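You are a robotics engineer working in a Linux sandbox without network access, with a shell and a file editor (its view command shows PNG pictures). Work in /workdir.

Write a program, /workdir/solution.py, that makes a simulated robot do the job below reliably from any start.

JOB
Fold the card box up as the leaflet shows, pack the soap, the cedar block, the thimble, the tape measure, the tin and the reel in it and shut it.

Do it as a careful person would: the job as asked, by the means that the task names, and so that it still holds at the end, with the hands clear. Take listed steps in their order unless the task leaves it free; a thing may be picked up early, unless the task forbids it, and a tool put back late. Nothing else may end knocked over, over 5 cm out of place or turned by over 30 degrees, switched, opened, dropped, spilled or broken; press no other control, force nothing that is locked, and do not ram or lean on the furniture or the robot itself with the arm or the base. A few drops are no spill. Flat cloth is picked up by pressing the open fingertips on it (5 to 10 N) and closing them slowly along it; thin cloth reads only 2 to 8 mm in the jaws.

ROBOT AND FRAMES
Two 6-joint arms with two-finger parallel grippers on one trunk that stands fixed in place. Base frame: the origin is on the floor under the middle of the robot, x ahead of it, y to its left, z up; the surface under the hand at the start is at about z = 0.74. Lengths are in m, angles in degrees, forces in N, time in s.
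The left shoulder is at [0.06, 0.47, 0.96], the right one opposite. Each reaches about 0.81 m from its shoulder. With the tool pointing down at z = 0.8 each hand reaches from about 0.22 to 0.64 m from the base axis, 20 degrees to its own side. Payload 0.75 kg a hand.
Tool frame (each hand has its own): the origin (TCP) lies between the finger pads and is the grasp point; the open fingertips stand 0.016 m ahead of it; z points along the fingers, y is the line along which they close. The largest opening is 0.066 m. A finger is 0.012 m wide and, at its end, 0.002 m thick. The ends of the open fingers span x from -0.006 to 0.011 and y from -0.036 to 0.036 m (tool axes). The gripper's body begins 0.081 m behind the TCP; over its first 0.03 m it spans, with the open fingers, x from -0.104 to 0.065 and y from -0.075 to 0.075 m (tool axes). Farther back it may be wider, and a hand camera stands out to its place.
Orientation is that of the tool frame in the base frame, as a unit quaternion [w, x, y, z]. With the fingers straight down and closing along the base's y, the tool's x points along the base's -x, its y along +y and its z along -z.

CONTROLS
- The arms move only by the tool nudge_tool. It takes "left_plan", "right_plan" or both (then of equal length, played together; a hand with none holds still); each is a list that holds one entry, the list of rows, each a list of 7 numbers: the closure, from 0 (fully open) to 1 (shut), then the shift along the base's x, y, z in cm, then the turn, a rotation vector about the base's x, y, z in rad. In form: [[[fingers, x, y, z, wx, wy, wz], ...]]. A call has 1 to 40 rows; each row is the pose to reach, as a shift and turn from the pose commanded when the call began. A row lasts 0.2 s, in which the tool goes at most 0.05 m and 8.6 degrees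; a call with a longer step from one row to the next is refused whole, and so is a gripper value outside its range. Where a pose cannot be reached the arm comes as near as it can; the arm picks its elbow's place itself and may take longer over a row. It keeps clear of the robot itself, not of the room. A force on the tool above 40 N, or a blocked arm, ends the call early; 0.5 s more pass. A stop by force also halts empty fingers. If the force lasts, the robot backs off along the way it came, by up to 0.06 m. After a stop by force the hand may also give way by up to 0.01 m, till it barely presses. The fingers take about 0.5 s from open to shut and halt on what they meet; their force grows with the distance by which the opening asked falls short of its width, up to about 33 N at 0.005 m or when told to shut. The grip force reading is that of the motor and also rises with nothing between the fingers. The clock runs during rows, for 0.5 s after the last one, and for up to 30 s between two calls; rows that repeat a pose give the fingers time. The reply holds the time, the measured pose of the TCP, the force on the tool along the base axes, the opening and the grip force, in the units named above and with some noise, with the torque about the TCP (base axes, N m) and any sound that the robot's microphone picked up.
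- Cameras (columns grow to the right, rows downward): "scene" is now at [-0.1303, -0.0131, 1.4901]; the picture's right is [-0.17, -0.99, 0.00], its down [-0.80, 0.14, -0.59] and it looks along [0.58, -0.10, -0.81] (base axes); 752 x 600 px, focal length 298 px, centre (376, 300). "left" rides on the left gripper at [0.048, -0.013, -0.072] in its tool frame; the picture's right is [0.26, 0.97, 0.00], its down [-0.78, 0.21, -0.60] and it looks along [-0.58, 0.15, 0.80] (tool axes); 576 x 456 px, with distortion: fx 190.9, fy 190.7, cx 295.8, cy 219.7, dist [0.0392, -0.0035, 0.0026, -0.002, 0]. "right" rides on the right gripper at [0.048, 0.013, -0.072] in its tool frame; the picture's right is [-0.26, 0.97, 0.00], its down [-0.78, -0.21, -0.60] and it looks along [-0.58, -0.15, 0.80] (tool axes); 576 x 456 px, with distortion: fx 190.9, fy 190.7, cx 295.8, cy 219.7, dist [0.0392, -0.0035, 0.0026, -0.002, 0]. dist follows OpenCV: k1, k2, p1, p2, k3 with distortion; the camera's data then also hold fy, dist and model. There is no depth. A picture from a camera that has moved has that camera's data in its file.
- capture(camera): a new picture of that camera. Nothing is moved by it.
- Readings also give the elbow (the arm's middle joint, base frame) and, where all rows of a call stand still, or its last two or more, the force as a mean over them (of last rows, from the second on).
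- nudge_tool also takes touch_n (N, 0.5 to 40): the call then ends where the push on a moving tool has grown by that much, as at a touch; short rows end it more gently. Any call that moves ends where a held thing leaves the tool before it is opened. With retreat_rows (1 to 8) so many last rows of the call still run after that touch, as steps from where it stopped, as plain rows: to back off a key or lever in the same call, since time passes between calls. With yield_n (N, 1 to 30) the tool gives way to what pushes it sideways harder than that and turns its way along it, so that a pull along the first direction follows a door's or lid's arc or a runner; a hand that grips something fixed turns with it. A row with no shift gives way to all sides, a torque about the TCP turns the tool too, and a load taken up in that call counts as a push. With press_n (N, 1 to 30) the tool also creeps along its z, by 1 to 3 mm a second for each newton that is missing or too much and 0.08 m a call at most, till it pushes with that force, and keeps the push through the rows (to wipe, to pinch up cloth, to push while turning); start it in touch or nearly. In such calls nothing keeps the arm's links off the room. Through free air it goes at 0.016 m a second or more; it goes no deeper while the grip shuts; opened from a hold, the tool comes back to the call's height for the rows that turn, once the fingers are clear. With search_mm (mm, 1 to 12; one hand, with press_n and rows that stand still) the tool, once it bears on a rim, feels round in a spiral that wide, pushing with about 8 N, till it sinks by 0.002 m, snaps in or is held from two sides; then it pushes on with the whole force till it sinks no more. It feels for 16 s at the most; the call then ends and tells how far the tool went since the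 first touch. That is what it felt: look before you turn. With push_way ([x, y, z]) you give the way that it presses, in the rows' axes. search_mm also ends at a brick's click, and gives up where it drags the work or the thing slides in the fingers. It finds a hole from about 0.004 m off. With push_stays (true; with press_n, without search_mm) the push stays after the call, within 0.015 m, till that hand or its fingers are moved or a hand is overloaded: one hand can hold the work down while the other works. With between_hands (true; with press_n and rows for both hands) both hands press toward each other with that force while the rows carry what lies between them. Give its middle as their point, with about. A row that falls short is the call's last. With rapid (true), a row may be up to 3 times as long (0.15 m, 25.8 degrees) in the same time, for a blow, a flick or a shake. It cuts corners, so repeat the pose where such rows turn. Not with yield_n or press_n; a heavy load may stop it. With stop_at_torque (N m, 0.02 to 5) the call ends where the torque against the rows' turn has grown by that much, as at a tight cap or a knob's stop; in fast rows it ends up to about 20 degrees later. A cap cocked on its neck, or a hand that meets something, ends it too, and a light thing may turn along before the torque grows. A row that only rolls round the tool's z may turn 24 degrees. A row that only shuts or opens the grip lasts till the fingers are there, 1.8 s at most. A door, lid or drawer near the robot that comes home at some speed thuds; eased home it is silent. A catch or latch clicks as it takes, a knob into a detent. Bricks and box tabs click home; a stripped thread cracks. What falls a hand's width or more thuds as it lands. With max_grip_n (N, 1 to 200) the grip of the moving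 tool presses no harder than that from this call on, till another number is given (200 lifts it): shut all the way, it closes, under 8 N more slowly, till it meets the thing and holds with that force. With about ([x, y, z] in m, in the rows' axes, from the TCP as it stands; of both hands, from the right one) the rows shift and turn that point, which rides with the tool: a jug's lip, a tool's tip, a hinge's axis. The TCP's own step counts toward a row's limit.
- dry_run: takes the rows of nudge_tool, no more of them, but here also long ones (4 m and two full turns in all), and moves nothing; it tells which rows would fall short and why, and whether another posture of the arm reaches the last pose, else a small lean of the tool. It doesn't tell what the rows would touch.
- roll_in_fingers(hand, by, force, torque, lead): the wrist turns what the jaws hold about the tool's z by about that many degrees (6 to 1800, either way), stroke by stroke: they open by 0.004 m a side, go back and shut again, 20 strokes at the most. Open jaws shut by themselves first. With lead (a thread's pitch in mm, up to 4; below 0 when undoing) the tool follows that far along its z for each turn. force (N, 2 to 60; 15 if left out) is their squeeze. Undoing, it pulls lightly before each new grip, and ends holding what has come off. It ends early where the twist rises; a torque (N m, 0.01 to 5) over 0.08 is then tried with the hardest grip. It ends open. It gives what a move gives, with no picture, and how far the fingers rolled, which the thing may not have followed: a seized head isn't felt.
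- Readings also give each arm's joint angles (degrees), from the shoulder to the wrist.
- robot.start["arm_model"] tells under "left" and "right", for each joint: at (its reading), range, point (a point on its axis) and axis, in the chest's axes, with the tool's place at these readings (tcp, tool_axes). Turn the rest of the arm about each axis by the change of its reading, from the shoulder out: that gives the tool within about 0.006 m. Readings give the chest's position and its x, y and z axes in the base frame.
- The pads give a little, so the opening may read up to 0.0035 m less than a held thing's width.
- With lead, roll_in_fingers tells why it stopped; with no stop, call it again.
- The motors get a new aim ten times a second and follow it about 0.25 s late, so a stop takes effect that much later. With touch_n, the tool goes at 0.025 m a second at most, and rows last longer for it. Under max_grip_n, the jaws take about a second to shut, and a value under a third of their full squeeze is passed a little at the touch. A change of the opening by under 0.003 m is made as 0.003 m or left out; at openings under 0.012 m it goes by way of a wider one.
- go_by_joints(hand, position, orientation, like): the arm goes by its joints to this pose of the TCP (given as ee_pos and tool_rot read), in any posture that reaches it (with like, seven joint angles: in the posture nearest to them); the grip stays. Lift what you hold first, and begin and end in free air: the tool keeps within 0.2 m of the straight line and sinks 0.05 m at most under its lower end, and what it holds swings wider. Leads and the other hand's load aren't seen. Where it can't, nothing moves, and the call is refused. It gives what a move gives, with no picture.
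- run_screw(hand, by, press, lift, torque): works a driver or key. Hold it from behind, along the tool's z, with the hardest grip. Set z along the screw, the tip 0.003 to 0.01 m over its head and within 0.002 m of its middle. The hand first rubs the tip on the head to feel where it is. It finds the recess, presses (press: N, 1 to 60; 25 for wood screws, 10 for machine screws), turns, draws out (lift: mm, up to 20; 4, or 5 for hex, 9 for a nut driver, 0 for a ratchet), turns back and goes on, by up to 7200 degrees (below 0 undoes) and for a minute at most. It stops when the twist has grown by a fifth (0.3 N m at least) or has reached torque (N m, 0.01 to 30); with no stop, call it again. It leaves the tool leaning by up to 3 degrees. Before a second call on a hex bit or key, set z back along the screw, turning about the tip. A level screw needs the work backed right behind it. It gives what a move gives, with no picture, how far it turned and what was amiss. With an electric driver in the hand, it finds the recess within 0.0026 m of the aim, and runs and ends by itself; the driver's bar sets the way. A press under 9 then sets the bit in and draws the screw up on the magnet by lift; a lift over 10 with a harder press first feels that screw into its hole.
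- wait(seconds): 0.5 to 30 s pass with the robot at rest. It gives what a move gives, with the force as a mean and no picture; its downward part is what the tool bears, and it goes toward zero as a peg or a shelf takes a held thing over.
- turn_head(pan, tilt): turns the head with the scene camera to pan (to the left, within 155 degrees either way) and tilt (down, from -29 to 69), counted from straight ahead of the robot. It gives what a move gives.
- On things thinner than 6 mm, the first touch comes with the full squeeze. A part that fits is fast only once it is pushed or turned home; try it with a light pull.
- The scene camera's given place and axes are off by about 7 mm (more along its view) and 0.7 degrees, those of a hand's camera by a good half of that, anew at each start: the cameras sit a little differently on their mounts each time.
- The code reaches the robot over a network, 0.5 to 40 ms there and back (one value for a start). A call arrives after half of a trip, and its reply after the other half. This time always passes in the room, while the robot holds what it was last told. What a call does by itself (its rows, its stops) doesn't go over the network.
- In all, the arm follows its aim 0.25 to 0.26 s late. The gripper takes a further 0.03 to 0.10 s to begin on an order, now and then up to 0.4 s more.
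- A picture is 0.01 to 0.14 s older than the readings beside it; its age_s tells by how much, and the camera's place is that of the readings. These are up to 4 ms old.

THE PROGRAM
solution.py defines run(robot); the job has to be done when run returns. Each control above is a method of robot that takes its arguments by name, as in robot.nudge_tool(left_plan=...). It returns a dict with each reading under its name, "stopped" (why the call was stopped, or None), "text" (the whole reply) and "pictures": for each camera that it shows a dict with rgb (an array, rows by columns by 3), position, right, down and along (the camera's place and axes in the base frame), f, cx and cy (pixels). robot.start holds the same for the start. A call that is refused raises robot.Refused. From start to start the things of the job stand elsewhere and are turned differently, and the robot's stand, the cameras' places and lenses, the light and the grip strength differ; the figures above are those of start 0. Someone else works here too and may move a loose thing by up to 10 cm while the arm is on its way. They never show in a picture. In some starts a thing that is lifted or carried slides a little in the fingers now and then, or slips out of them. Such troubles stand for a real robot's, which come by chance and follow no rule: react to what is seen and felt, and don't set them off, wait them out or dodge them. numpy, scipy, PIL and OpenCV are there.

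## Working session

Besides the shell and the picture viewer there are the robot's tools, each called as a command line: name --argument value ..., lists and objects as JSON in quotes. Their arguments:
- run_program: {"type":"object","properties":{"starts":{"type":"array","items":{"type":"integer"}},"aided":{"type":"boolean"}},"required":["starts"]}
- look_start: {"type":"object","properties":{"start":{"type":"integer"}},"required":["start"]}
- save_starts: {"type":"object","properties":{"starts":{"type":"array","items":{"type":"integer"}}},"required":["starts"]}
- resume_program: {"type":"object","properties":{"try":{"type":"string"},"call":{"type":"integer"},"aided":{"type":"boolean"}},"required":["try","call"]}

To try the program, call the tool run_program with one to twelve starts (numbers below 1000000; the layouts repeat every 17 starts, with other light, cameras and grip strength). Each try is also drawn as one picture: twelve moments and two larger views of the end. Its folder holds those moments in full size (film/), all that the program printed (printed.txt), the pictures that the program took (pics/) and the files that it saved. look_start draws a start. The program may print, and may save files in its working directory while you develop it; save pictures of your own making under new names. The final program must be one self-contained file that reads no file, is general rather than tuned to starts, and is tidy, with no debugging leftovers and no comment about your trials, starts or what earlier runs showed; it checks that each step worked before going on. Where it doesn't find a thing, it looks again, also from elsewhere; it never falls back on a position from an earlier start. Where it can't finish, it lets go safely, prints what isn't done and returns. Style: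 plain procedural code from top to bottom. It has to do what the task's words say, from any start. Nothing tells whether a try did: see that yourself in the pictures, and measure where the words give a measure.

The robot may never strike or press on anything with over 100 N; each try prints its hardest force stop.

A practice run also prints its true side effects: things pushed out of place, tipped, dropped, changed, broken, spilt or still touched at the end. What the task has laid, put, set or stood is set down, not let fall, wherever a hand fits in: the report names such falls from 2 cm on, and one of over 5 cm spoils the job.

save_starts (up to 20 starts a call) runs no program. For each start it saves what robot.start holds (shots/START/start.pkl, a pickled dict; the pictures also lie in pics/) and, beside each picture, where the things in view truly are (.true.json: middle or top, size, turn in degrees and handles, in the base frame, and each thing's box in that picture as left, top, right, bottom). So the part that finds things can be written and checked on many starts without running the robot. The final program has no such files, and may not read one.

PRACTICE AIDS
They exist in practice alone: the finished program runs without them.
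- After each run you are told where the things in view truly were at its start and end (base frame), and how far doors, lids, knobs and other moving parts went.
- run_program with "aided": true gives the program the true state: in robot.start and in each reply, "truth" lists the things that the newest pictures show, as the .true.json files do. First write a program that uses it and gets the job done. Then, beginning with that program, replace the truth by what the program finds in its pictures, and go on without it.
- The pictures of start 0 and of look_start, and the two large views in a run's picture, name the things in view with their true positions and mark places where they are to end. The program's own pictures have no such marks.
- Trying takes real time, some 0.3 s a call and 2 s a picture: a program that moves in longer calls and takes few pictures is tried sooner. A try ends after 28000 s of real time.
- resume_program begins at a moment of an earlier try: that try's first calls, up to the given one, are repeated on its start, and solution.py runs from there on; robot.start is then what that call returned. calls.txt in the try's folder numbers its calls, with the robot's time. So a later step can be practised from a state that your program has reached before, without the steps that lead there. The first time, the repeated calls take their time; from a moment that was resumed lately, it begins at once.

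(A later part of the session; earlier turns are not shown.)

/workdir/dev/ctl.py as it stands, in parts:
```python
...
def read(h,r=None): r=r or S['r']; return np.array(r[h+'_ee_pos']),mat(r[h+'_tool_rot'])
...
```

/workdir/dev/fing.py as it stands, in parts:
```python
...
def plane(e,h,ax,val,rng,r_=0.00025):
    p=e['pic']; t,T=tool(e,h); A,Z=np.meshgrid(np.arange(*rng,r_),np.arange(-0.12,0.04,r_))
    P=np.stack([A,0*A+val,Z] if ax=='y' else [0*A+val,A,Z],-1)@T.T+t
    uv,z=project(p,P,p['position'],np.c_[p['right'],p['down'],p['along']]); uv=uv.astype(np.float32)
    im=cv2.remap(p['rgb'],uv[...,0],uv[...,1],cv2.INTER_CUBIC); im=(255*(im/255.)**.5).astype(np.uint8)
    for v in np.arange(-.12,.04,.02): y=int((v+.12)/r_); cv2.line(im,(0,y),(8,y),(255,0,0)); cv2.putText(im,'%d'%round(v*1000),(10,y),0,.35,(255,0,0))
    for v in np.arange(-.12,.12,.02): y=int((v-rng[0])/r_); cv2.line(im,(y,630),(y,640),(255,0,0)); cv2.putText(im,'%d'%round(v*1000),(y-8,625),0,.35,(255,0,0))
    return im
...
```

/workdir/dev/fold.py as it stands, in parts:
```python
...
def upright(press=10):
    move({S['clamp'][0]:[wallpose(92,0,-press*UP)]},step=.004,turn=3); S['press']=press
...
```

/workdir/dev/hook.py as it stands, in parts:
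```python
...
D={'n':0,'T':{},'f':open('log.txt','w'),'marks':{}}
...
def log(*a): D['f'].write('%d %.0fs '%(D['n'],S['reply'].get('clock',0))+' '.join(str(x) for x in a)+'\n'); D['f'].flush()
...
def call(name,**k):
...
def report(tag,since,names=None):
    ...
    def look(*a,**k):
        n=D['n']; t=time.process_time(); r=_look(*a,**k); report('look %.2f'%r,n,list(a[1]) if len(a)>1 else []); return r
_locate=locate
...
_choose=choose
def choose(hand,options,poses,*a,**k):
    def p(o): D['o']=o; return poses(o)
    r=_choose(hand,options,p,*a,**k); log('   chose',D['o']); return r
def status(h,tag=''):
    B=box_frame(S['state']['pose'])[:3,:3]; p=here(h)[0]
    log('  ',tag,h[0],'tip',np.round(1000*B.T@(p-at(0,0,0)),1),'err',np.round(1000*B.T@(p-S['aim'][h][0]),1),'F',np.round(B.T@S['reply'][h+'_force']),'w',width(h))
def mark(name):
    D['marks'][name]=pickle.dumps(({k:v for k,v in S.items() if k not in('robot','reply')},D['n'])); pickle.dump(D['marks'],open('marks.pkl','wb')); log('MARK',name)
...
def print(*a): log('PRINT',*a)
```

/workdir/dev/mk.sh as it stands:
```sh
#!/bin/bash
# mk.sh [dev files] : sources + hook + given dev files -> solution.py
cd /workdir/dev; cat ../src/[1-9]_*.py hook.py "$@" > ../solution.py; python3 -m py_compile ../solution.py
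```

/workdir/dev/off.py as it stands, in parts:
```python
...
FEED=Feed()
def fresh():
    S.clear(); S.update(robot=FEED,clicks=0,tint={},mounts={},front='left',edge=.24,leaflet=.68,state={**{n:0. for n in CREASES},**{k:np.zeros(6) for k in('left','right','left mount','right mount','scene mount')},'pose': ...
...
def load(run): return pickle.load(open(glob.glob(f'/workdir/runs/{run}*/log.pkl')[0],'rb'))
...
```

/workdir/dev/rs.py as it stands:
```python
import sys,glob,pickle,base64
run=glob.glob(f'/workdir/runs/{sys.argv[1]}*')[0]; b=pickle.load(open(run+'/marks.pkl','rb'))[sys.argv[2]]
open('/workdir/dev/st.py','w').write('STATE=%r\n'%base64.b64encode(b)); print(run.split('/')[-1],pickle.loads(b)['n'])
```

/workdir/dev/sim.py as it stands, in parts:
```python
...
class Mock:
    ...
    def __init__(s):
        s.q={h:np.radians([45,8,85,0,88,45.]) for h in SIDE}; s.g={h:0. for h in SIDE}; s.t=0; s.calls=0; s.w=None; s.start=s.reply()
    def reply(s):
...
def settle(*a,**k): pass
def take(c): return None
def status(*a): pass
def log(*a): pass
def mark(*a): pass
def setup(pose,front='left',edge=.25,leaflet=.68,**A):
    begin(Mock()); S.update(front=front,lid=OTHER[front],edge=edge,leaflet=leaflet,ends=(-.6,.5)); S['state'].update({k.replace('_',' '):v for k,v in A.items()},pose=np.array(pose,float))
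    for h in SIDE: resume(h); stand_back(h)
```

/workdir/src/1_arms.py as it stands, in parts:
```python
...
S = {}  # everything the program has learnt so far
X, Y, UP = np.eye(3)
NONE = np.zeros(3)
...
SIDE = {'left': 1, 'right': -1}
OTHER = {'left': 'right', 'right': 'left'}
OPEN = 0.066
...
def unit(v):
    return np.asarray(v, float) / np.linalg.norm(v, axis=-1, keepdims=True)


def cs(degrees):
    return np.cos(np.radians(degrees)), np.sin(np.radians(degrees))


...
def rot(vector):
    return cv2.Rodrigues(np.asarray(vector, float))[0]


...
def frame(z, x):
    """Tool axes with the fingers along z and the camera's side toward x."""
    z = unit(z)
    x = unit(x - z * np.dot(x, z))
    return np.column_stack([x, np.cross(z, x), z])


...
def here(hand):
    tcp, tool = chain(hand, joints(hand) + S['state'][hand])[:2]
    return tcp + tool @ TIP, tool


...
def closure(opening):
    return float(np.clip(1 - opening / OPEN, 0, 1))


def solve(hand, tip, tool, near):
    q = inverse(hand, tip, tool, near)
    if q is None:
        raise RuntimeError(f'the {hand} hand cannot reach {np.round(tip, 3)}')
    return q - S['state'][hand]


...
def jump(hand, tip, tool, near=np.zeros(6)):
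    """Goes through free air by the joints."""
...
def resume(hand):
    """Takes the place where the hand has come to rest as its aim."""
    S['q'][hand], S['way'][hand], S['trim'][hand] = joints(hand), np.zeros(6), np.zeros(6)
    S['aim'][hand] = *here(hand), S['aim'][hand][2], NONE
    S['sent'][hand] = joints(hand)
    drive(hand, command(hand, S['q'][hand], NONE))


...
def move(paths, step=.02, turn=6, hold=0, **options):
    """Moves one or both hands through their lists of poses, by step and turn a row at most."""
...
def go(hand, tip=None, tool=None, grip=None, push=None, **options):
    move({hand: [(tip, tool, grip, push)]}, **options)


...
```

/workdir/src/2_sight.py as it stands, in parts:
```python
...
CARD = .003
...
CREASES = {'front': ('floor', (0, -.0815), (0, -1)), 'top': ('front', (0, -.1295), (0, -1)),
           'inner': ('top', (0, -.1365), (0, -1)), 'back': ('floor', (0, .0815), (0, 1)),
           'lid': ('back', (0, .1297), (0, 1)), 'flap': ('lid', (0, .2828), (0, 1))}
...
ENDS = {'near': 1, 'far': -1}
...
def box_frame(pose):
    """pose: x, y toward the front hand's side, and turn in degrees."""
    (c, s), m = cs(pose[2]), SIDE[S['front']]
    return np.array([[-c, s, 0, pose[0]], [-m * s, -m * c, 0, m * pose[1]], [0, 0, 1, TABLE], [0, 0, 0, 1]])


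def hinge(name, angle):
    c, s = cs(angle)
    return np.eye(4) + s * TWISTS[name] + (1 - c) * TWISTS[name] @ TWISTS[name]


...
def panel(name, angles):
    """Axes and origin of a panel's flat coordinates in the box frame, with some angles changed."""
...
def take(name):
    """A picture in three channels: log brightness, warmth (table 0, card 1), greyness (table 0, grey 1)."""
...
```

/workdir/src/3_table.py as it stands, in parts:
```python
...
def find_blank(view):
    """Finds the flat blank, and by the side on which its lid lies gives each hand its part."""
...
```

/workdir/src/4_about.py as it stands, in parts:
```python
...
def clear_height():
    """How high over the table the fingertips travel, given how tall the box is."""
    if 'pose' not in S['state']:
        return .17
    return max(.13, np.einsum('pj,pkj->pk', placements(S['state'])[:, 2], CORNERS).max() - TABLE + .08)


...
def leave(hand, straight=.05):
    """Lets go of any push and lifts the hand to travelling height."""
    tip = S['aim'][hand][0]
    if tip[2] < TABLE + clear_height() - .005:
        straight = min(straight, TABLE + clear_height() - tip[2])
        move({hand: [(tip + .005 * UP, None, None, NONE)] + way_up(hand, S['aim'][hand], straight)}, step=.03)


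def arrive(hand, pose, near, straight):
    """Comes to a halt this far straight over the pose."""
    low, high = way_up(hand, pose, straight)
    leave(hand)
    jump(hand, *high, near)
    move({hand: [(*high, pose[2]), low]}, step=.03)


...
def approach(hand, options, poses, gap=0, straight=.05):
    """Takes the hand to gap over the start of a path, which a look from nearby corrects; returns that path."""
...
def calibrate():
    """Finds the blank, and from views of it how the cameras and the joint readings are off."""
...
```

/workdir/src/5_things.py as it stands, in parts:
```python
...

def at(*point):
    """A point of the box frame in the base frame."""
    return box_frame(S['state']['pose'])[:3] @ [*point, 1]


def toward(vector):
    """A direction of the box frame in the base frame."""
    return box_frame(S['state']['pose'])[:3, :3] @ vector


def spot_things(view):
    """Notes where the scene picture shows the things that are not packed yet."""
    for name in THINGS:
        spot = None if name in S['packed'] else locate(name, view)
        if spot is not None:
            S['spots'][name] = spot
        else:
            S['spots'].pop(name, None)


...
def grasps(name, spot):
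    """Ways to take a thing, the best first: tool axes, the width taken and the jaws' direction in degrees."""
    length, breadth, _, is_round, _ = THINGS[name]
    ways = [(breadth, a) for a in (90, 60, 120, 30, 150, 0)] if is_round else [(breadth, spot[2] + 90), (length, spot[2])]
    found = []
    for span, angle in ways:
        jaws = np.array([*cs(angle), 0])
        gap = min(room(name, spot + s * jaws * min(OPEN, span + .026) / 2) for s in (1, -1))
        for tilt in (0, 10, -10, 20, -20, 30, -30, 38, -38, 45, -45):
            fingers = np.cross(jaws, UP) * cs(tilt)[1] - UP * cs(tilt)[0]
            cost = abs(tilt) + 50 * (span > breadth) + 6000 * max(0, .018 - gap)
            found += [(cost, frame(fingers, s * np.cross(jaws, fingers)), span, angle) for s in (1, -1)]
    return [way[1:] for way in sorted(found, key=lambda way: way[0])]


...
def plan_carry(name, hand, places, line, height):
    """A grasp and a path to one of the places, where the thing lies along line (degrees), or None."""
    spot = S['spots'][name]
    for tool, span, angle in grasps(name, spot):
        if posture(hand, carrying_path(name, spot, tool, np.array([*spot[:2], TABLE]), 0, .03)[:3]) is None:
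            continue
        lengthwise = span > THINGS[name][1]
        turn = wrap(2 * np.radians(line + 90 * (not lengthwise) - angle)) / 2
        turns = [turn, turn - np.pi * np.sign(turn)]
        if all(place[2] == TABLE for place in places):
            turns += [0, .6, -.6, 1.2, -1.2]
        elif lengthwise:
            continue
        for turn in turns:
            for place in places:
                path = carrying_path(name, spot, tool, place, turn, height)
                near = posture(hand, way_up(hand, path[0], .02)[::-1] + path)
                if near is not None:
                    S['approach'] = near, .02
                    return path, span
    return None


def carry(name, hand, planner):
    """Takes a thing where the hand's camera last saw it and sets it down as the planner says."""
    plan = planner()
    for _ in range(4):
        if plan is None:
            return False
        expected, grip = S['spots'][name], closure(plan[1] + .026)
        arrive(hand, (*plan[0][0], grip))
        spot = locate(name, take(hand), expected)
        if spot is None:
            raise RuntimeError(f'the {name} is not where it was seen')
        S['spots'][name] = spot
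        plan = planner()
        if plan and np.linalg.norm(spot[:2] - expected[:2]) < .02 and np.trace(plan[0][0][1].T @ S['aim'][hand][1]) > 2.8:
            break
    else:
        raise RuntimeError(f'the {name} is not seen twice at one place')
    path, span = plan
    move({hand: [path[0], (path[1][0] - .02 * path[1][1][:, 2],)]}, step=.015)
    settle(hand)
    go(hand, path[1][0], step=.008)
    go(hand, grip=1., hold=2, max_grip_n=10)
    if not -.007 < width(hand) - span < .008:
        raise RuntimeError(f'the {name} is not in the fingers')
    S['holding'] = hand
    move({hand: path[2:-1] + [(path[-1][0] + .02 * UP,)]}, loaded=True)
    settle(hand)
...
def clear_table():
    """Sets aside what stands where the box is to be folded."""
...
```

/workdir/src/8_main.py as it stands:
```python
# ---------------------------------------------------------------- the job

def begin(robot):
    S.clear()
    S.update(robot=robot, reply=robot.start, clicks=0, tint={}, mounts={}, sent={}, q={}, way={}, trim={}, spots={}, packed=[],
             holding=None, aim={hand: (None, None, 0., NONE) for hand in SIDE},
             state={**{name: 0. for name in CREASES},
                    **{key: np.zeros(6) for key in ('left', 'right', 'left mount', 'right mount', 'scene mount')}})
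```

```bash
cd /workdir; python3 - <<'EOF'
p='/workdir/src/5_things.py'; s=open(p).read()
i,j=s.index('def at(*point)'),s.index('def spot_things')
block=s[i:j]; s=s[:i]+s[j:]
s=s.replace("""                    S['approach'] = near, .02
                    return path, span
""","""                    return path, span, near
""")
s=s.replace("""        expected, grip = S['spots'][name], closure(plan[1] + .026)
        arrive(hand, (*plan[0][0], grip))
""","""        expected, (path, span, near) = S['spots'][name], plan
        arrive(hand, (*path[0], closure(span + .026)), near, .02)
""")
s=s.replace("""        if plan and np.linalg.norm(spot[:2] - expected[:2]) < .02 and np.trace(plan[0][0][1].T @ S['aim'][hand][1]) > 2.8:
""","""        if plan and np.linalg.norm(spot[:2] - expected[:2]) < .02 and np.abs(plan[2] - near).max() < .5:
""")
s=s.replace("    path, span = plan\n","    path, span, _ = plan\n")
s=s.replace("for a in (90, 60, 120, 30, 150, 0)]","for a in range(0, 180, 15)]")
s=s.replace("for tilt in (0, 10, -10, 20, -20, 30, -30, 38, -38, 45, -45):","for tilt in (0, 10, -10, 20, -20, 30, -30, 38, -38, 45, -45, 52, -52):")
s=s.replace("cost = abs(tilt) + 50","cost = abs(tilt) + abs(angle - 90) / 30 + 50")
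open(p,'w').write(s)
p='/workdir/src/2_sight.py'; s=open(p).read()
s=s.replace("def hinge(name, angle):",block+"def hinge(name, angle):")
open(p,'w').write(s)
p='/workdir/src/8_main.py'; s=open(p).read()
s=s.replace("holding=None,","holding=None, pins=[], clamp=None,")
open(p,'w').write(s)
EOF
cat > src/6_holding.py <<'EOF'
# ---------------------------------------------------------------- holding and shifting the box

def grip(point, fingers, across, opening, side, push=NONE, finger=1):
    """A pose from box-frame terms: a fingertip at point (or with finger 0 the middle between both),
    the other one further along across, the camera toward side."""
    fingers = unit(fingers)
    jaws = unit(across - fingers * (across @ fingers))
    x = np.cross(jaws, fingers)
    tool = frame(toward(fingers), toward(x * np.sign(x @ side)))
    return at(*(point + finger * jaws * opening / 2)), tool, closure(opening), toward(push)


def inward(hand):
    """The way from a hand's side to the middle of the box."""
    return Y if hand == S['front'] else -Y


def watch(hand, expected, distance=.13):
    """Looks at the box with the scene camera and from over it with this hand's."""
    leave(hand)
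    jump(hand, at(*(clear_height() * UP - distance * inward(hand))), frame(-UP, toward(-inward(hand))))
    go(hand, grip=.9)
    look(['scene', hand], expected)


def is_at(goal):
    return np.all(np.abs(S['state']['pose'] - goal) < [.007, .015, 3])


def pin(hand):
    """Sets the fingertips on the box's floor."""
    def poses(tilt):
        c, s = cs(tilt)
        tool = frame(np.array([0, -SIDE[hand] * s, -c]), SIDE[hand] * Y)
        return [(at(*((CARD + .005 * s) * UP - .06 * inward(hand))), tool, .9)]

    if hand not in S['pins']:
        pose, = approach(hand, (40, 30, 50, 20), poses, .006, .07)
        go(hand, pose[0], push=-7 * UP, step=.003)
        S['pins'].append(hand)


def let_go(hand):
    if S['clamp'] and S['clamp'][0] == hand:
        go(hand, push=NONE)
        go(hand, grip=.55, hold=2)
        S['clamp'] = None
    if hand in S['pins']:
        S['pins'].remove(hand)
    leave(hand, .07)


def slide(goal, holder):
    """Slides the card under both hands to the goal, where the holder goes on pressing it down."""
    for _ in range(4):
        if is_at(goal):
            break
        paths = {}
        for hand in SIDE:
            pin(hand)
        start = S['state']['pose']
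        for hand in SIDE:
            point = np.linalg.solve(box_frame(start), [*S['aim'][hand][0], 1])
            tips = [box_frame(start + t * (goal - start))[:3] @ point for t in np.linspace(0, 1, 7)]
            pull = 2 * unit(tips[-1] - tips[0]) - 7 * UP
            paths[hand] = [(tips[0], None, .9, -7 * UP)] + [(tip, None, None, pull) for tip in tips[1:]]
            paths[hand].append((None, None, None, -7 * UP))
        move(paths, step=.01)
        S['state']['pose'] = np.array(goal, float)
        look(['scene', *SIDE])
    pin(holder)
    if S['aim'][holder][2] > .5:
        go(holder, push=-3 * UP)
        go(holder, grip=closure(.04), hold=1)
    S['press'] = 18
    go(holder, push=-S['press'] * UP)
    let_go(OTHER[holder])


def braced(hand, path, **options):
    """Moves a hand while the other one, which holds the box, answers its sideways push."""
    answer = [(None, None, None, -S['press'] * UP - .7 * pose[3] * [1, 1, 0]) for pose in path]
    move({hand: path, OTHER[hand]: answer}, **options)


def wall_pose(angle, push=NONE, lift=0, opening=0):
    """The pose of the hand that clamps the near wall; lift tips the card up at the other hand's end."""
    hand, tilt = S['clamp']
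    way = inward(hand)
    y, reach = (-.03, -.18) if hand == S['front'] else (.015, .3)
    axes, origin = panel('near side', {'near side': angle})
    pivot = np.array([.0965, reach, 0])
    tipped = rot(np.cross(way, UP) * 2 * lift) @ rot(3 * lift * Y)
    point = tipped @ (axes @ [.118, y, CARD / 2] + origin - pivot) + pivot
    fingers = way * cs(tilt)[1] - axes[:, 0] * cs(tilt)[0]
    return grip(point, tipped @ fingers, tipped @ axes[:, 2], opening, -way, push, 0)


def clamp(hand):
    """Takes hold of the near wall."""
    def poses(tilt):
        S['clamp'] = hand, tilt
        return [wall_pose(S['state']['near side'], opening=.03), wall_pose(92)]

    if not S['clamp'] or S['clamp'][0] != hand:
        for either in SIDE:
            let_go(either)
        approach(hand, (35, 30, 40, 25, 45, 20), poses, 0, .07)
        go(hand, grip=1., hold=4, max_grip_n=25)
        if not .001 < width(hand) < .006:
            raise RuntimeError('the near wall is not in the fingers')


def press_wall(angle, press):
    S['press'], S['state']['near side'] = press, angle
    move({S['clamp'][0]: [wall_pose(angle, -press * UP)]}, step=.004, turn=3)


def tow(goal):
    """Takes the box by its near wall to the goal and presses it down there."""
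    hand, angle = S['front'], S['state']['near side']
    clamp(hand)
    for _ in range(3):
        if is_at(goal):
            break
        start, path = S['state']['pose'], []
        for t in np.linspace(0, 1, 7):
            S['state']['pose'] = start + t * (goal - start)
            path.append(wall_pose(angle, .5 * UP))
        move({hand: path}, step=.012)
        settle(hand)
        look(['scene', hand])
    press_wall(angle, 12)


EOF
cat > src/7_folding.py <<'EOF'
# ---------------------------------------------------------------- folding: sides, ears and front

def crack(end):
    """Starts a side's fold: one finger bears on the floor, the other lifts the side by its edge."""
    hand, out = S['front'], ENDS[end] * X

    def pose(tilt, roll, opening, inset, height, press):
        (c, s), (upright, lean) = cs(roll), cs(tilt)
        point = out * (.145 - inset) - .062 * Y + (height + .005 * lean) * UP
        return grip(point, (out * s - UP * c) * upright + Y * lean, out * c + UP * s, opening, -Y, -press * UP)

    def poses(tilt):
        options.append(tilt)
        return [pose(tilt, -5, OPEN, .062, .006, 3), pose(tilt, -5, OPEN, .065, .006, 2), pose(tilt, 13, .06, .06, .003, 0)]

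    options = []
    move({hand: approach(hand, (0, 3, 6, 9, 12), poses, .008)[:2]}, step=.002)
    tilt, inset = options[-1], (at(*(.145 * out)) - here(hand)[0]) @ toward(out) + OPEN / 2
    move({hand: [pose(tilt, -2, OPEN, inset, .003, 18)]}, step=.002, turn=2)
    go(hand, grip=1., hold=4, max_grip_n=11)
    span, reached = width(hand), 0
    for roll, dwell in ((6.5, 5), (9.5, 14), (12, 6)):
        tip, tool, _, push = pose(tilt, roll, span, inset, .003, 18)
        go(hand, tip, tool, 1., push, turn=2)
        call('wait', seconds=dwell)
        status(hand, 'crack %s' % roll)
        if span < .05 or width(hand) < span - .005:
            break
        reached = roll
    go(hand, grip=closure(width(hand) + .006), hold=1)
    leave(hand)
    return reached > 0


def sweep(end):
    """Gets a fingertip under a side's edge and folds it well past upright."""
    hand, out, peak = S['front'], ENDS[end] * X, 134

    def poses(tilt):
        def pose(angle, radius, push):
            (c, s), (upright, lean) = cs(np.interp(angle, [40, 90], [-18, 0])), cs(tilt)
            point = out * (.0965 + radius * cs(angle)[0]) - .04 * Y + UP * (radius * cs(angle)[1] + .005 * lean + .0005)
            return grip(point, (out * s - UP * c) * upright + Y * lean, -out * c - UP * s, .03, -Y, push)

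        def push(angle):
            c, s = cs(angle)
            return np.interp(angle, [0, 15, 45], [.8, 2.5, 4.1]) * (UP * c - out * s) - np.interp(angle, [0, 25, 60], [7, 5, 0]) * out

        return ([pose(0, .0545, -UP), pose(0, .0445, -3 * out), pose(0, .0445, -7 * out)]
                + [pose(a, np.interp(a, [15, 50], [.0445, .0415]), push(a)) for a in np.linspace(0, peak, 34)]
                + [pose(peak - 20, .0415, push(peak) / 3), pose(peak / 2, .0445, NONE)])

    path = approach(hand, range(0, 50, 5), poses, .006)
    braced(hand, path[:3], step=.003)
    braced(hand, path[3:-2])
    call('wait', seconds=14)
    braced(hand, path[-2:])


def fold_side(end):
    name = end + ' side'
    slide([max(.445, S['edge'] + .16) if end == 'near' else .385, .055, 0], S['lid'])
    if S['state'][name] > 8 or crack(end):
        sweep(end)
        watch(S['front'], {name: 80})


def fold_ear(name):
    """Pushes an ear round, low on its face, while the other hand holds the floor."""
    side, (x, y), (_, v) = CREASES[name]
    hand, s, peak = S['front' if v < 0 else 'lid'], np.sign(x), 140

    def poses(tilt):
        def pose(angle, push):
            axes, origin = panel(name, {name: angle, side: np.interp(angle, [70, peak], [S['state'][side], 92])})
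            fingers = -Y * v * cs(tilt)[1] - UP * cs(tilt)[0] - .14 * s * X
            return grip(axes @ [s * .113, y + v * .04, -.002] + origin, fingers, -s * X, .04, Y * v, axes[:, 2] * push)

        start = S['state'][name]
        return ([pose(start - 25, 0)] + [pose(a, 1.5) for a in np.linspace(start, peak, 20)]
                + [pose(a, 0) for a in np.linspace(peak - 15, peak - 70, 4)])

    slide([max(.423, S['edge'] + .11), .035, 0], OTHER[hand])
    path = approach(hand, (30, 35, 40, 25, 45, 50, 55, 20, 15), poses, .006, .06)
    move({hand: path[:-4]})
    call('wait', seconds=12)
    move({hand: path[-4:]})
    watch(hand, {name: 86, side: 75})


def slanted(y, z, slope, opening, push=NONE):
    """A pose of the front hand with its lower finger at this place of the box's middle plane."""
    c, s = cs(slope)
    return grip(np.array([0, y, z]), Y * c - UP * s, Y * s + UP * c, opening, X, push)


def fold_front():
    """The lid hand tips the card up, so that the front hand can take the front wall by its faces and raise it."""
    hand, holder = S['front'], S['lid']

    def raised(angle):
        slope, (c, s) = np.interp(angle, [0, 40, 92], [45, 55, 92]), cs(angle)
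        return slanted(-.0815 - .048 * c - .01 * cs(slope)[0], .0015 + .048 * s + .01 * cs(slope)[1], slope, 0, 5 * (s * Y + c * UP))

    if not S['clamp']:
        slide([max(.423, S['edge'] + .11), .035, 0], holder)
    clamp(holder)
    rest = S['state']['near side']
    approach(hand, [45], lambda slope: [slanted(-.23, .003, slope, .06), raised(40), raised(92)], .002)
    move({holder: [wall_pose(rest, UP, .025)]}, step=.004)
    move({hand: [slanted(-.165, .003, 45, .06)]}, step=.008)
    move({holder: [wall_pose(rest, -4 * UP)]}, step=.004)
    press_wall(92, 10)
    braced(hand, [slanted(-.16, .002, 45, .03, 2 * Y - UP), slanted(-.138, .003, 45, .02, 3 * Y - UP)], step=.004)
    braced(hand, [slanted(-.14, .007, 45, 0, Y)], hold=4, max_grip_n=20)
    status(hand, 'front gripped')
    if width(hand) < .001:
        raise RuntimeError('the front wall is not in the fingers')
    braced(hand, [raised(angle) for angle in range(4, 93, 4)])
    call('wait', seconds=10)
    braced(hand, [raised(80), raised(70)])
    go(hand, grip=.5, push=NONE, hold=3)
    leave(hand, .07)
    watch(hand, {'front': 51, 'inner': 5}, .17)


def roll_wall():
    """Folds the inner wall over the ears with the upper finger while the lower one backs the front wall."""
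    hand = S['front']

    def pose(front, top, inner, radius, slope, opening, push, gap=0):
        axes, origin = panel('inner', {'front': front, 'top': top, 'inner': inner})
        point, (c, s) = axes @ [0, -.1365 - radius, -gap] + origin, cs(slope)
        if opening is None:
            opening, push = max(.004, (point[1] + .083) / s), 4 * Y + axes[2, 2] * push * UP
        else:
            push = axes[:, 2] * push
        return grip(point, Y * c - UP * s, -Y * s - UP * c, opening, X, push)

    def poses(slope):
        front, top = S['state']['front'], S['state']['top'] + S['state']['inner']
        return ([pose(front, top, 0, .033, slope, .06, 0, .018)]
                + [pose(a, top, 0, .033, slope, .06, 2) for a in np.linspace(front, 90, 5)]
                + [pose(90, a, 5, .033, np.interp(a, [20, 85], [slope, 60]), .06, 6) for a in np.linspace(top, 85, 10)]
                + [pose(90, 90, a, .033, np.interp(a, [0, 80], [60, 90]), None, 7) for a in np.linspace(5, 90, 18)])

    clamp(S['lid'])
    press_wall(92, 10)
    path = approach(hand, (40, 46), poses, 0, .04)
    braced(hand, path, step=.006, max_grip_n=25)
    go(hand, grip=1., hold=5)
    status(hand, 'rolled')
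    if not .006 < width(hand) < .014:
        raise RuntimeError('the inner wall has not come round')
    S['state'].update(front=90., top=70., inner=110.)


EOF
cat > dev/x.py <<'EOF'
def run(robot):
    begin(robot); t=time.time()
    def tries(n,done,step,*a):
        for _ in range(n):
            if done(): return
            step(*a)
        if not done(): raise RuntimeError('failed %s'%step.__name__)
    A=lambda n:S['state'][n]
    try:
        calibrate(); report('calibrated',0); log(clear_table(),time.time()-t); mark('clear')
        for e in ENDS: tries(4,lambda:A(e+' side')>65,fold_side,e); mark(e)
        for n in('near back ear','far back ear','near front ear','far front ear'): tries(3,lambda:A(n)>70,fold_ear,n)
        mark('ears'); fold_front(); mark('front'); roll_wall(); call('capture',camera='scene'); report('rolled',D['n']-1,[]); mark('rolled')
    except Exception: log(traceback.format_exc()[-500:])
EOF
python3 - <<'EOF'
p='/workdir/dev/hook.py'; s=open(p).read()
s=s.replace("""    def p(o): D['o']=o; return poses(o)
    r=_choose(hand,options,p,*a,**k); log('   chose',D['o']); return r""","""    r=_choose(hand,options,poses,*a,**k); log('   chose',poses.__qualname__.split('.')[0],r[0]); return r""")
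s=s.replace("""        n=D['n']; t=time.process_time(); r=_look(*a,**k); report('look %.2f'%r,n,list(a[1]) if len(a)>1 else []); return r""",
"""        n=D['n']; r=-1
        try: r=_look(*a,**k); return r
        finally: report('look %s %.2f'%(''.join(c[0] for c in a[0]),r),n,list(a[1]) if len(a)>1 else [])""")
open(p,'w').write(s)
open('/workdir/dev/rs.py','w').write('''import sys,glob,pickle,base64
run=glob.glob(f'/workdir/runs/{sys.argv[1]}*')[0]; M=pickle.load(open(run+'/marks.pkl','rb')); b=M[sys.argv[2]]
open('/workdir/dev/st.py','w').write('STATE=%r\\n'%base64.b64encode(b)); print(run.split('/')[-1],pickle.loads(b)[1],list(M))
''')
p='/workdir/dev/sim.py'; s=open(p).read()
s=s.replace("def take(c): return None","def take(c): return None\ndef look(c,e={}): S['state'].update(e); return 1")
s=s.replace("s.w=None;","s.w=.002;")
open(p,'w').write(s)
EOF
cat > /tmp/m1.py <<'EOF'
exec(open('/workdir/dev/sim.py').read())
import collections,traceback
rng=np.random.default_rng(0); C=collections.Counter(); _choose=choose; picks=collections.defaultdict(collections.Counter)
def choose(h,o,p,*a):
    r=_choose(h,o,p,*a); picks[p.__qualname__.split('.')[0]+cur][r[0]]+=1; return r
def look(c,e={}):
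    S['state'].update({k:v+rng.normal()*3 for k,v in e.items()})
    if len(c)==3: S['state']['pose']=S['state']['pose']+rng.uniform(-1,1,3)*[.0069,.012,2.9]
_w=width
def width(h): return .062 if 'crack' in ''.join(f.name for f in traceback.extract_stack()) else .009 if 'roll_wall' in traceback.extract_stack()[-2].name else _w(h)
for f in sorted(glob.glob('/workdir/shots/*/start.pkl'))[:20]:
    T={t['name']:t for t in json.load(open(glob.glob(f[:-9]+'pics/*scene.true.json')[0]))} if 0 else None
LAY=pickle.load(open('/tmp/lay.pkl','rb'))
for st,(pose,front,edge,leaf) in LAY.items():
    setup(pose,front,edge,leaf)
    for k in SIDE: S['state'][k]=rng.normal(size=6)*np.radians([.6,.3,.3,2.5,2,3])
    for h in SIDE: resume(h)
    try:
        for e in ENDS: cur=e; fold_side(e)
        for n in('near back ear','far back ear','near front ear','far front ear'): cur=n; fold_ear(n)
        cur='front'; fold_front(); cur='roll'; roll_wall(); print(st,'ok %.0f s %d calls'%(S['robot'].t,S['robot'].calls))
    except RuntimeError as e: print(st,cur,e,traceback.extract_tb(e.__traceback__)[2].name,S['state']['pose'],edge,leaf)
for k,v in picks.items(): print(k,dict(v))
EOF
cat > /tmp/lay.py <<'EOF'
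exec(open('/workdir/dev/off.py').read()); LAY={}
for st in range(17):
    p=pickle.load(open(f'/workdir/shots/{st}/start.pkl','rb')); fresh(); del S['state']['pose']; FEED.pic=p['pictures']['scene']; S['reply']=p
    find_blank(take('scene')); LAY[st]=(S['state']['pose'],S['front'],S['edge'],S['leaflet']); print(st,LAY[st][0],LAY[st][1],'%.3f %.3f'%LAY[st][2:])
pickle.dump(LAY,open('/tmp/lay.pkl','wb'))
EOF
python3 /tmp/lay.py; python3 /tmp/m1.py
```

```text
0 [  0.433   0.057 -36.293] left 0.243 0.642
1 [ 0.42  -0.01  15.519] left 0.249 0.669
2 [ 0.405  0.005 17.673] left 0.234 0.675
3 [ 0.466  0.046 -9.77 ] left 0.252 0.654
4 [ 0.472  0.015 -4.509] left 0.237 0.678
5 [ 0.345 -0.077 31.874] left 0.225 0.627
6 [  0.448   0.086 -11.364] right 0.279 0.666
7 [0.463 0.009 6.423] left 0.246 0.684
8 [  0.478   0.003 -14.488] left 0.276 0.711
9 [ 0.479 -0.014 -8.602] left 0.324 0.729
10 [ 0.383  0.027 19.824] left 0.240 0.663
11 [0.438 0.029 3.927] right 0.273 0.717
12 [ 0.427  0.071 -2.117] left 0.291 0.717
13 [  0.453   0.075 -14.35 ] left 0.237 0.699
14 [ 0.376  0.016 13.532] left 0.225 0.609
15 [  0.397  -0.031 -19.314] left 0.210 0.606
16 [ 0.404  0.085 -1.268] left 0.216 0.630
0 far the left hand finds no way to reach its work sweep [ 0.39   0.056 -1.162] 0.24300000000000005 0.6420000000000003
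1 ok 402 s 162 calls
2 ok 401 s 162 calls
3 ok 401 s 162 calls
4 ok 401 s 162 calls
5 ok 404 s 162 calls
6 ok 401 s 162 calls
7 ok 402 s 163 calls
8 ok 403 s 163 calls
9 far back ear the right hand finds no way to reach its work approach [0.434 0.043 2.883] 0.3240000000000001 0.7290000000000005
10 ok 402 s 163 calls
11 ok 401 s 162 calls
12 ok 401 s 162 calls
13 ok 401 s 163 calls
14 far the left hand finds no way to reach its work sweep [ 0.39   0.044 -1.75 ] 0.22500000000000003 0.6090000000000004
15 far the left hand finds no way to reach its work sweep [0.382 0.052 0.446] 0.21000000000000002 0.6060000000000003
16 ok 402 s 163 calls
pinnear {40: 34}
cracknear {0: 17}
sweepnear {0: 12, 5: 4, 10: 1}
pinfar {40: 17}
crackfar {0: 16, 6: 1}
sweepfar {30: 4, 35: 1, 25: 3, 45: 3, 40: 3}
pinnear back ear {40: 14}
fold_earnear back ear {35: 5, 30: 4, 40: 5}
fold_earfar back ear {30: 12, 35: 1}
pinnear front ear {40: 13}
fold_earnear front ear {30: 10, 35: 3}
fold_earfar front ear {30: 13}
clampfront {30: 1, 25: 11, 40: 1}
fold_frontfront {45: 13}
roll_wallroll {40: 13}
```

```bash
cd /workdir; python3 - <<'EOF'
p='/workdir/src/7_folding.py'; s=open(p).read()
s=s.replace("""    slide([max(.445, S['edge'] + .16) if end == 'near' else .385, .055, 0], S['lid'])""",
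"""    slide([max(.445, S['edge'] + .16) if end == 'near' else min(.38, S['leaflet'] - .265), .055, 0], S['lid'])""")
s=s.replace("slide([max(.423, S['edge'] + .11), .035, 0], OTHER[hand])","slide([.42, .035, 0], OTHER[hand])")
s=s.replace("slide([max(.423, S['edge'] + .11), .035, 0], holder)","slide([max(.42, S['edge'] + .11), .035, 0], holder)")
open(p,'w').write(s)
EOF
sed -i 's/default_rng(0)/default_rng(int(sys.argv[1]))/' /tmp/m1.py; for i in 1 2; do python3 /tmp/m1.py $i | grep -v " ok "; done; dev/mk.sh x.py
```

```text
6 far the right hand finds no way to reach its work sweep [ 0.382  0.044 -1.817] 0.2790000000000001 0.6660000000000004
14 far back ear the right hand finds no way to reach its work approach [0.422 0.042 2.252] 0.22500000000000003 0.6090000000000004
pinnear {40: 34}
cracknear {0: 17}
sweepnear {5: 5, 0: 10, 10: 1, 45: 1}
pinfar {40: 17}
crackfar {0: 16, 3: 1}
sweepfar {35: 7, 40: 2, 30: 3, 25: 2, 15: 1, 10: 1}
pinnear back ear {40: 16}
fold_earnear back ear {35: 8, 30: 6, 40: 2}
fold_earfar back ear {30: 15}
pinnear front ear {40: 15}
fold_earnear front ear {30: 10, 35: 5}
fold_earfar front ear {30: 15}
clampfront {25: 12, 20: 1, 35: 1, 30: 1}
fold_frontfront {45: 15}
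roll_wallroll {40: 15}
pinfront {40: 1}
2 far the left hand finds no way to reach its work sweep [ 0.384  0.043 -1.18 ] 0.23400000000000004 0.6750000000000005
13 far the left hand finds no way to reach its work sweep [ 0.382  0.044 -2.402] 0.23700000000000004 0.6990000000000005
15 far front ear the left hand finds no way to reach its work approach [ 0.424  0.031 -1.23 ] 0.21000000000000002 0.6060000000000003
pinnear {40: 34}
cracknear {0: 17}
sweepnear {0: 11, 5: 2, 10: 3, 15: 1}
pinfar {40: 17}
crackfar {0: 15, 3: 2}
sweepfar {35: 4, 30: 4, 25: 4, 45: 1, 15: 2}
pinnear back ear {40: 15}
fold_earnear back ear {30: 6, 35: 6, 40: 3}
fold_earfar back ear {30: 15}
pinnear front ear {40: 15}
fold_earnear front ear {35: 7, 30: 8}
fold_earfar front ear {30: 14}
clampfront {20: 2, 25: 9, 30: 2, 35: 1}
fold_frontfront {45: 14}
roll_wallroll {40: 14}
pinfront {40: 1}
```

```bash
cd /workdir; cat > dev/region.py <<'EOF'
exec(open('/workdir/dev/sim.py').read())
import traceback
class Done(Exception): pass
def slide(*a): pass
def tow(*a): pass
def clamp(*a): pass
def press_wall(*a): pass
def approach(hand,options,poses,gap=0,straight=.05): raise Done(choose(hand,options,poses,straight)[0])
def region(tag,f,xs,ys,turns=(-2.5,2.5),leafs=(.606,.70),**A):
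    print(tag,'  y:',' '.join('%5.3f'%y for y in ys))
    for x in xs:
        row=[]
        for y in ys:
            c=''
            for leaf in leafs:
                n=0
                for t in turns:
                    setup([x,y,t],leaflet=leaf,**A)
                    try: f()
                    except Done: n+=1
                    except RuntimeError: pass
                c+=str(n)
            row.append('%5s'%c)
        print('   x %.3f'%x,' '*len(tag[5:]),' '.join(row))
EOF
cat > /tmp/r1.py <<'EOF'
exec(open('/workdir/dev/region.py').read())
ys=np.arange(-.01,.11,.015)
region('sweepfar',lambda:sweep('far'),np.arange(.33,.41,.015),ys)
region('sweepnear',lambda:sweep('near'),np.arange(.42,.50,.015),ys)
for n in('near back ear','far back ear','near front ear','far front ear'): region(n,lambda:fold_ear(n),np.arange(.39,.46,.015),ys,near_side=78,far_side=78)
EOF
python3 /tmp/r1.py
```

```text
sweepfar   y: -0.010 0.005 0.020 0.035 0.050 0.065 0.080 0.095
   x 0.330        22    22    22    22    22    22    22    22
   x 0.345        22    22    22    22    22    22    22    22
   x 0.360        11    11    22    22    22    22    22    22
   x 0.375        00    01    01    01    02    02    02    02
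   x 0.390        00    00    01    01    01    01    02    02
   x 0.405        00    00    00    00    00    01    01    01
sweepnear   y: -0.010 0.005 0.020 0.035 0.050 0.065 0.080 0.095
   x 0.420         11    11    11    11    11    11    11    11
   x 0.435         11    11    11    11    22    22    22    22
   x 0.450         22    22    22    22    22    22    22    22
   x 0.465         22    22    22    22    22    22    22    22
   x 0.480         22    22    22    22    22    22    22    22
   x 0.495         22    22    22    22    22    22    22    22
near back ear   y: -0.010 0.005 0.020 0.035 0.050 0.065 0.080 0.095
   x 0.390             11    11    11    11    11    11    11    11
   x 0.405             22    22    22    22    22    22    22    22
   x 0.420             22    22    22    22    22    22    22    22
   x 0.435             22    22    22    22    22    22    22    22
   x 0.450             22    22    22    22    22    22    22    22
far back ear   y: -0.010 0.005 0.020 0.035 0.050 0.065 0.080 0.095
   x 0.390            22    22    22    22    22    22    22    22
   x 0.405            22    22    22    22    22    22    22    11
   x 0.420            22    22    12    12    12    11    11    11
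   x 0.435            12    12    12    11    11    01    01    00
   x 0.450            02    01    01    01    01    00    00    00
near front ear   y: -0.010 0.005 0.020 0.035 0.050 0.065 0.080 0.095
   x 0.390              11    11    11    11    11    11    11    11
   x 0.405              22    22    22    22    22    22    22    22
   x 0.420              22    22    22    22    22    22    22    22
   x 0.435              22    22    22    22    22    22    22    22
   x 0.450              22    22    22    22    22    22    22    22
far front ear   y: -0.010 0.005 0.020 0.035 0.050 0.065 0.080 0.095
   x 0.390             22    22    22    22    22    22    22    22
   x 0.405             22    22    22    22    22    22    22    22
   x 0.420             12    22    22    22    22    22    22    22
   x 0.435             12    12    12    12    22    22    22    22
   x 0.450             01    02    02    02    02    02    02    02
```

```bash
cd /workdir; cat > /tmp/r1.py <<'EOF'
exec(open('/workdir/dev/sim.py').read()); _clamp=clamp
exec(open('/workdir/dev/region.py').read().split('\n',1)[1])
ys=np.arange(-.01,.08,.015)
region('clampB',lambda:_clamp('right'),np.arange(.39,.46,.015),ys,near_side=72)
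region('front',fold_front,np.arange(.39,.46,.015),ys,near_side=72)
region('roll',roll_wall,np.arange(.39,.46,.015),ys,near_side=92,front=51,inner=5)
region('clampF',lambda:_clamp('left'),np.arange(.39,.46,.015),np.arange(0,.11,.02),near_side=90)
EOF
python3 /tmp/r1.py
```

```text
clampB   y: -0.010 0.005 0.020 0.035 0.050 0.065
   x 0.390      00    00    00    00    00    00
   x 0.405      22    22    22    22    22    22
   x 0.420      22    22    22    22    22    22
   x 0.435      22    22    22    22    22    22
   x 0.450      22    22    22    22    22    22
front   y: -0.010 0.005 0.020 0.035 0.050 0.065
   x 0.390     22    22    22    22    22    22
   x 0.405     22    22    22    22    22    22
   x 0.420     22    22    22    22    22    22
   x 0.435     22    22    22    22    22    22
   x 0.450     22    22    22    22    22    22
roll   y: -0.010 0.005 0.020 0.035 0.050 0.065Traceback (most recent call last):
  File "/tmp/r1.py", line 6, in <module>
    region('roll',roll_wall,np.arange(.39,.46,.015),ys,near_side=92,front=51,inner=5)
    ~~~~~~^^^^^^^^^^^^^^^^^^^^^^^^^^^^^^^^^^^^^^^^^^^^^^^^^^^^^^^^^^^^^^^^^^^^^^^^^^^
  File "<string>", line 17, in region
  File "<string>", line 31, in setup
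KeyError: 51
```

```bash
cd /workdir; sed -i "s/def setup(pose,front='left',edge/def setup(pose,fh='left',edge/; s/S.update(front=front,lid=OTHER\[front\]/S.update(front=fh,lid=OTHER[fh]/" dev/sim.py; python3 /tmp/r1.py | tail -12
python3 - <<'EOF'
p='/workdir/src/7_folding.py'; s=open(p).read()
s=s.replace("""slide([max(.445, S['edge'] + .16) if end == 'near' else min(.38, S['leaflet'] - .265), .055, 0], S['lid'])""",
"""slide([max(.448, S['edge'] + .16) if end == 'near' else max(.352, S['edge'] + .05), .06, 0], S['lid'])""")
s=s.replace("slide([.42, .035, 0], OTHER[hand])","slide([.413, .02, 0], OTHER[hand])")
s=s.replace("slide([max(.42, S['edge'] + .11), .035, 0], holder)","slide([max(.415, S['edge'] + .11), .02, 0], holder)")
open(p,'w').write(s)
EOF
for i in 1 2 3; do python3 /tmp/m1.py $i | grep "finds"; done; dev/mk.sh x.py
```

```text
roll   y: -0.010 0.005 0.020 0.035 0.050 0.065
   x 0.390     22    22    22    22    22    22
   x 0.405     22    22    22    22    22    22
   x 0.420     22    22    22    22    22    22
   x 0.435     22    22    22    22    22    22
   x 0.450     22    22    22    22    22    22
clampF   y: 0.000 0.020 0.040 0.060 0.080 0.100
   x 0.390      22    22    22    22    22    22
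   x 0.405      22    22    22    22    22    22
   x 0.420      22    22    22    22    22    22
   x 0.435      22    22    22    22    22    22
   x 0.450      22    22    22    22    22    22
```

run_program --starts '[1,13]' --aided true

```text
start 1: the program ran to its end; ended at 107 s after 74 calls; force stops 0; side effects: none; picture: runs/070_start1/film.png
truly, at the start (base frame, m): card box middle [0.418, -0.011, 0.741], turned -164.0 degrees; soap middle [0.49, 0.216, 0.75], turned 140.0 degrees; card box inside top [0.418, -0.013, 0.743], turned -164.0 degrees; cedar block middle [0.421, -0.495, 0.749], turned 135.0 degrees; thimble middle [0.299, -0.313, 0.751], turned -119.0 degrees; tape measure middle [0.541, -0.481, 0.748], turned 35.0 degrees; tin middle [0.646, 0.115, 0.749], turned 18.0 degrees; reel middle [0.335, 0.228, 0.752], turned 76.0 degrees; card box wall top middle [0.381, 0.117, 0.741], turned to -0.0 degrees (shut 90.0, open 0.0); card box front wall middle [0.389, 0.091, 0.741], turned to -0.0 degrees (shut 90.0, open 0.0); card box inner wall middle [0.374, 0.143, 0.741], turned to 0.0 degrees (shut 90.0, open 0.0); card box right front ear middle [0.272, 0.059, 0.741], turned to -0.0 degrees (shut 90.0, open 0.0); card box right side middle [0.302, -0.044, 0.741], turned to 0.0 degrees (shut 90.0, open 0.0); card box right lid wing middle [0.368, -0.243, 0.741], turned to 0.0 degrees (shut 90.0, open 0.0); card box left front ear middle [0.504, 0.125, 0.741], turned to -0.0 degrees (shut 90.0, open 0.0); card box right back ear middle [0.33, -0.145, 0.741], turned to 0.0 degrees (shut 90.0, open 0.0)
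truly, at the end (base frame, m): card box middle [0.418, -0.011, 0.741], turned -164.0 degrees; soap middle [0.485, 0.402, 0.75], turned 1.0 degrees; card box inside top [0.418, -0.013, 0.743], turned -164.0 degrees; cedar block middle [0.421, -0.495, 0.749], turned 135.0 degrees; thimble middle [0.299, -0.313, 0.751], turned -119.0 degrees; tape measure middle [0.541, -0.481, 0.748], turned 35.0 degrees; tin middle [0.396, 0.449, 0.749], turned 17.0 degrees; reel middle [0.333, 0.401, 0.752], turned 76.0 degrees; card box right lid wing middle [0.368, -0.243, 0.741], turned to 0.0 degrees (shut 90.0, open 0.0); card box right back ear middle [0.33, -0.145, 0.741], turned to 0.0 degrees (shut 90.0, open 0.0); card box lid flap middle [0.5, -0.302, 0.741], turned to 0.0 degrees (shut 90.0, open 0.0); card box lid middle [0.474, -0.21, 0.741], turned to 0.0 degrees (shut 90.0, open 0.0); card box back wall middle [0.447, -0.113, 0.741], turned to -0.0 degrees (shut 90.0, open 0.0); card box right side middle [0.302, -0.044, 0.741], turned to 0.0 degrees (shut 90.0, open 0.0); card box left lid wing middle [0.581, -0.183, 0.741], turned to 0.0 degrees (shut 90.0, open 0.0); card box inner wall middle [0.374, 0.143, 0.741], turned to 0.0 degrees (shut 90.0, open 0.0)
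truly, parts that move: card box wall top turns from 90 (shut) to 0 (open) degrees: -0 at the start, -0 to -0 on the way, -0 at the end; card box front wall turns from 90 (shut) to 0 (open) degrees: -0 at the start, -0 to -0 on the way, -0 at the end; card box inner wall turns from 90 (shut) to 0 (open) degrees: 0 at the start, 0 to 0 on the way, 0 at the end; card box right front ear turns from 90 (shut) to 0 (open) degrees: -0 at the start, -0 to -0 on the way, -0 at the end; card box right side turns from 90 (shut) to 0 (open) degrees: 0 at the start, 0 to 0 on the way, 0 at the end; card box right lid wing turns from 90 (shut) to 0 (open) degrees: 0 at the start, 0 to 0 on the way, 0 at the end; card box left front ear turns from 90 (shut) to 0 (open) degrees: -0 at the start, -0 to -0 on the way, -0 at the end; card box right back ear turns from 90 (shut) to 0 (open) degrees: 0 at the start, 0 to 0 on the way, 0 at the end

start 13: the program ran to its end; ended at 98 s after 69 calls; force stops 0; side effects: tape measure was let fall 3 cm into its place; picture: runs/070_start13/film.png
truly, at the start (base frame, m): card box middle [0.447, 0.075, 0.741], turned 166.0 degrees; soap middle [0.505, 0.413, 0.75], turned 101.0 degrees; card box inside top [0.446, 0.073, 0.743], turned 166.0 degrees; cedar block middle [0.357, -0.328, 0.749], turned -131.0 degrees; thimble middle [0.526, -0.262, 0.751], turned -92.0 degrees; tape measure middle [0.698, -0.305, 0.748], turned 48.0 degrees; tin middle [0.289, 0.393, 0.749], turned 140.0 degrees; reel middle [0.643, 0.093, 0.752], turned 53.0 degrees; card box lid middle [0.397, -0.125, 0.741], turned to 0.0 degrees (shut 90.0, open 0.0); card box lid flap middle [0.374, -0.219, 0.741], turned to 0.0 degrees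 (shut 90.0, open 0.0); card box right lid wing middle [0.289, -0.102, 0.741], turned to 0.0 degrees (shut 90.0, open 0.0); card box right front ear middle [0.356, 0.208, 0.741], turned to -0.0 degrees (shut 90.0, open 0.0); card box left lid wing middle [0.503, -0.155, 0.741], turned to 0.0 degrees (shut 90.0, open 0.0); card box back wall middle [0.421, -0.028, 0.741], turned to -0.0 degrees (shut 90.0, open 0.0); card box wall top middle [0.479, 0.204, 0.741], turned to -0.0 degrees (shut 90.0, open 0.0); card box front wall middle [0.472, 0.177, 0.741], turned to -0.0 degrees (shut 90.0, open 0.0)
truly, at the end (base frame, m): card box middle [0.447, 0.075, 0.741], turned 166.0 degrees; soap middle [0.505, 0.413, 0.75], turned 101.0 degrees; card box inside top [0.446, 0.073, 0.743], turned 166.0 degrees; cedar block middle [0.354, -0.397, 0.749], turned 180.0 degrees; thimble middle [0.526, -0.262, 0.751], turned -92.0 degrees; tape measure middle [0.681, -0.319, 0.748], turned 5.0 degrees; tin middle [0.289, 0.393, 0.749], turned 140.0 degrees; reel middle [0.408, 0.404, 0.752], turned 64.0 degrees; card box right front ear middle [0.356, 0.208, 0.741], turned to -0.0 degrees (shut 90.0, open 0.0); card box left lid wing middle [0.503, -0.155, 0.741], turned to 0.0 degrees (shut 90.0, open 0.0); card box inner wall middle [0.485, 0.23, 0.741], turned to 0.0 degrees (shut 90.0, open 0.0); card box wall top middle [0.479, 0.204, 0.741], turned to -0.0 degrees (shut 90.0, open 0.0); card box front wall middle [0.472, 0.177, 0.741], turned to -0.0 degrees (shut 90.0, open 0.0); card box left back ear middle [0.538, -0.056, 0.741], turned to 0.0 degrees (shut 90.0, open 0.0); card box lid flap middle [0.374, -0.219, 0.741], turned to 0.0 degrees (shut 90.0, open 0.0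); card box right side middle [0.33, 0.104, 0.741], turned to 0.0 degrees (shut 90.0, open 0.0)
truly, parts that move: card box lid turns from 90 (shut) to 0 (open) degrees: 0 at the start, 0 to 0 on the way, 0 at the end; card box lid flap turns from 90 (shut) to 0 (open) degrees: 0 at the start, 0 to 0 on the way, 0 at the end; card box right lid wing turns from 90 (shut) to 0 (open) degrees: 0 at the start, 0 to 0 on the way, 0 at the end; card box right front ear turns from 90 (shut) to 0 (open) degrees: -0 at the start, -0 to -0 on the way, -0 at the end; card box left lid wing turns from 90 (shut) to 0 (open) degrees: 0 at the start, 0 to 0 on the way, 0 at the end; card box back wall turns from 90 (shut) to 0 (open) degrees: -0 at the start, -0 to -0 on the way, -0 at the end; card box wall top turns from 90 (shut) to 0 (open) degrees: -0 at the start, -0 to -0 on the way, -0 at the end; card box front wall turns from 90 (shut) to 0 (open) degrees: -0 at the start, -0 to -0 on the way, -0 at the end
```

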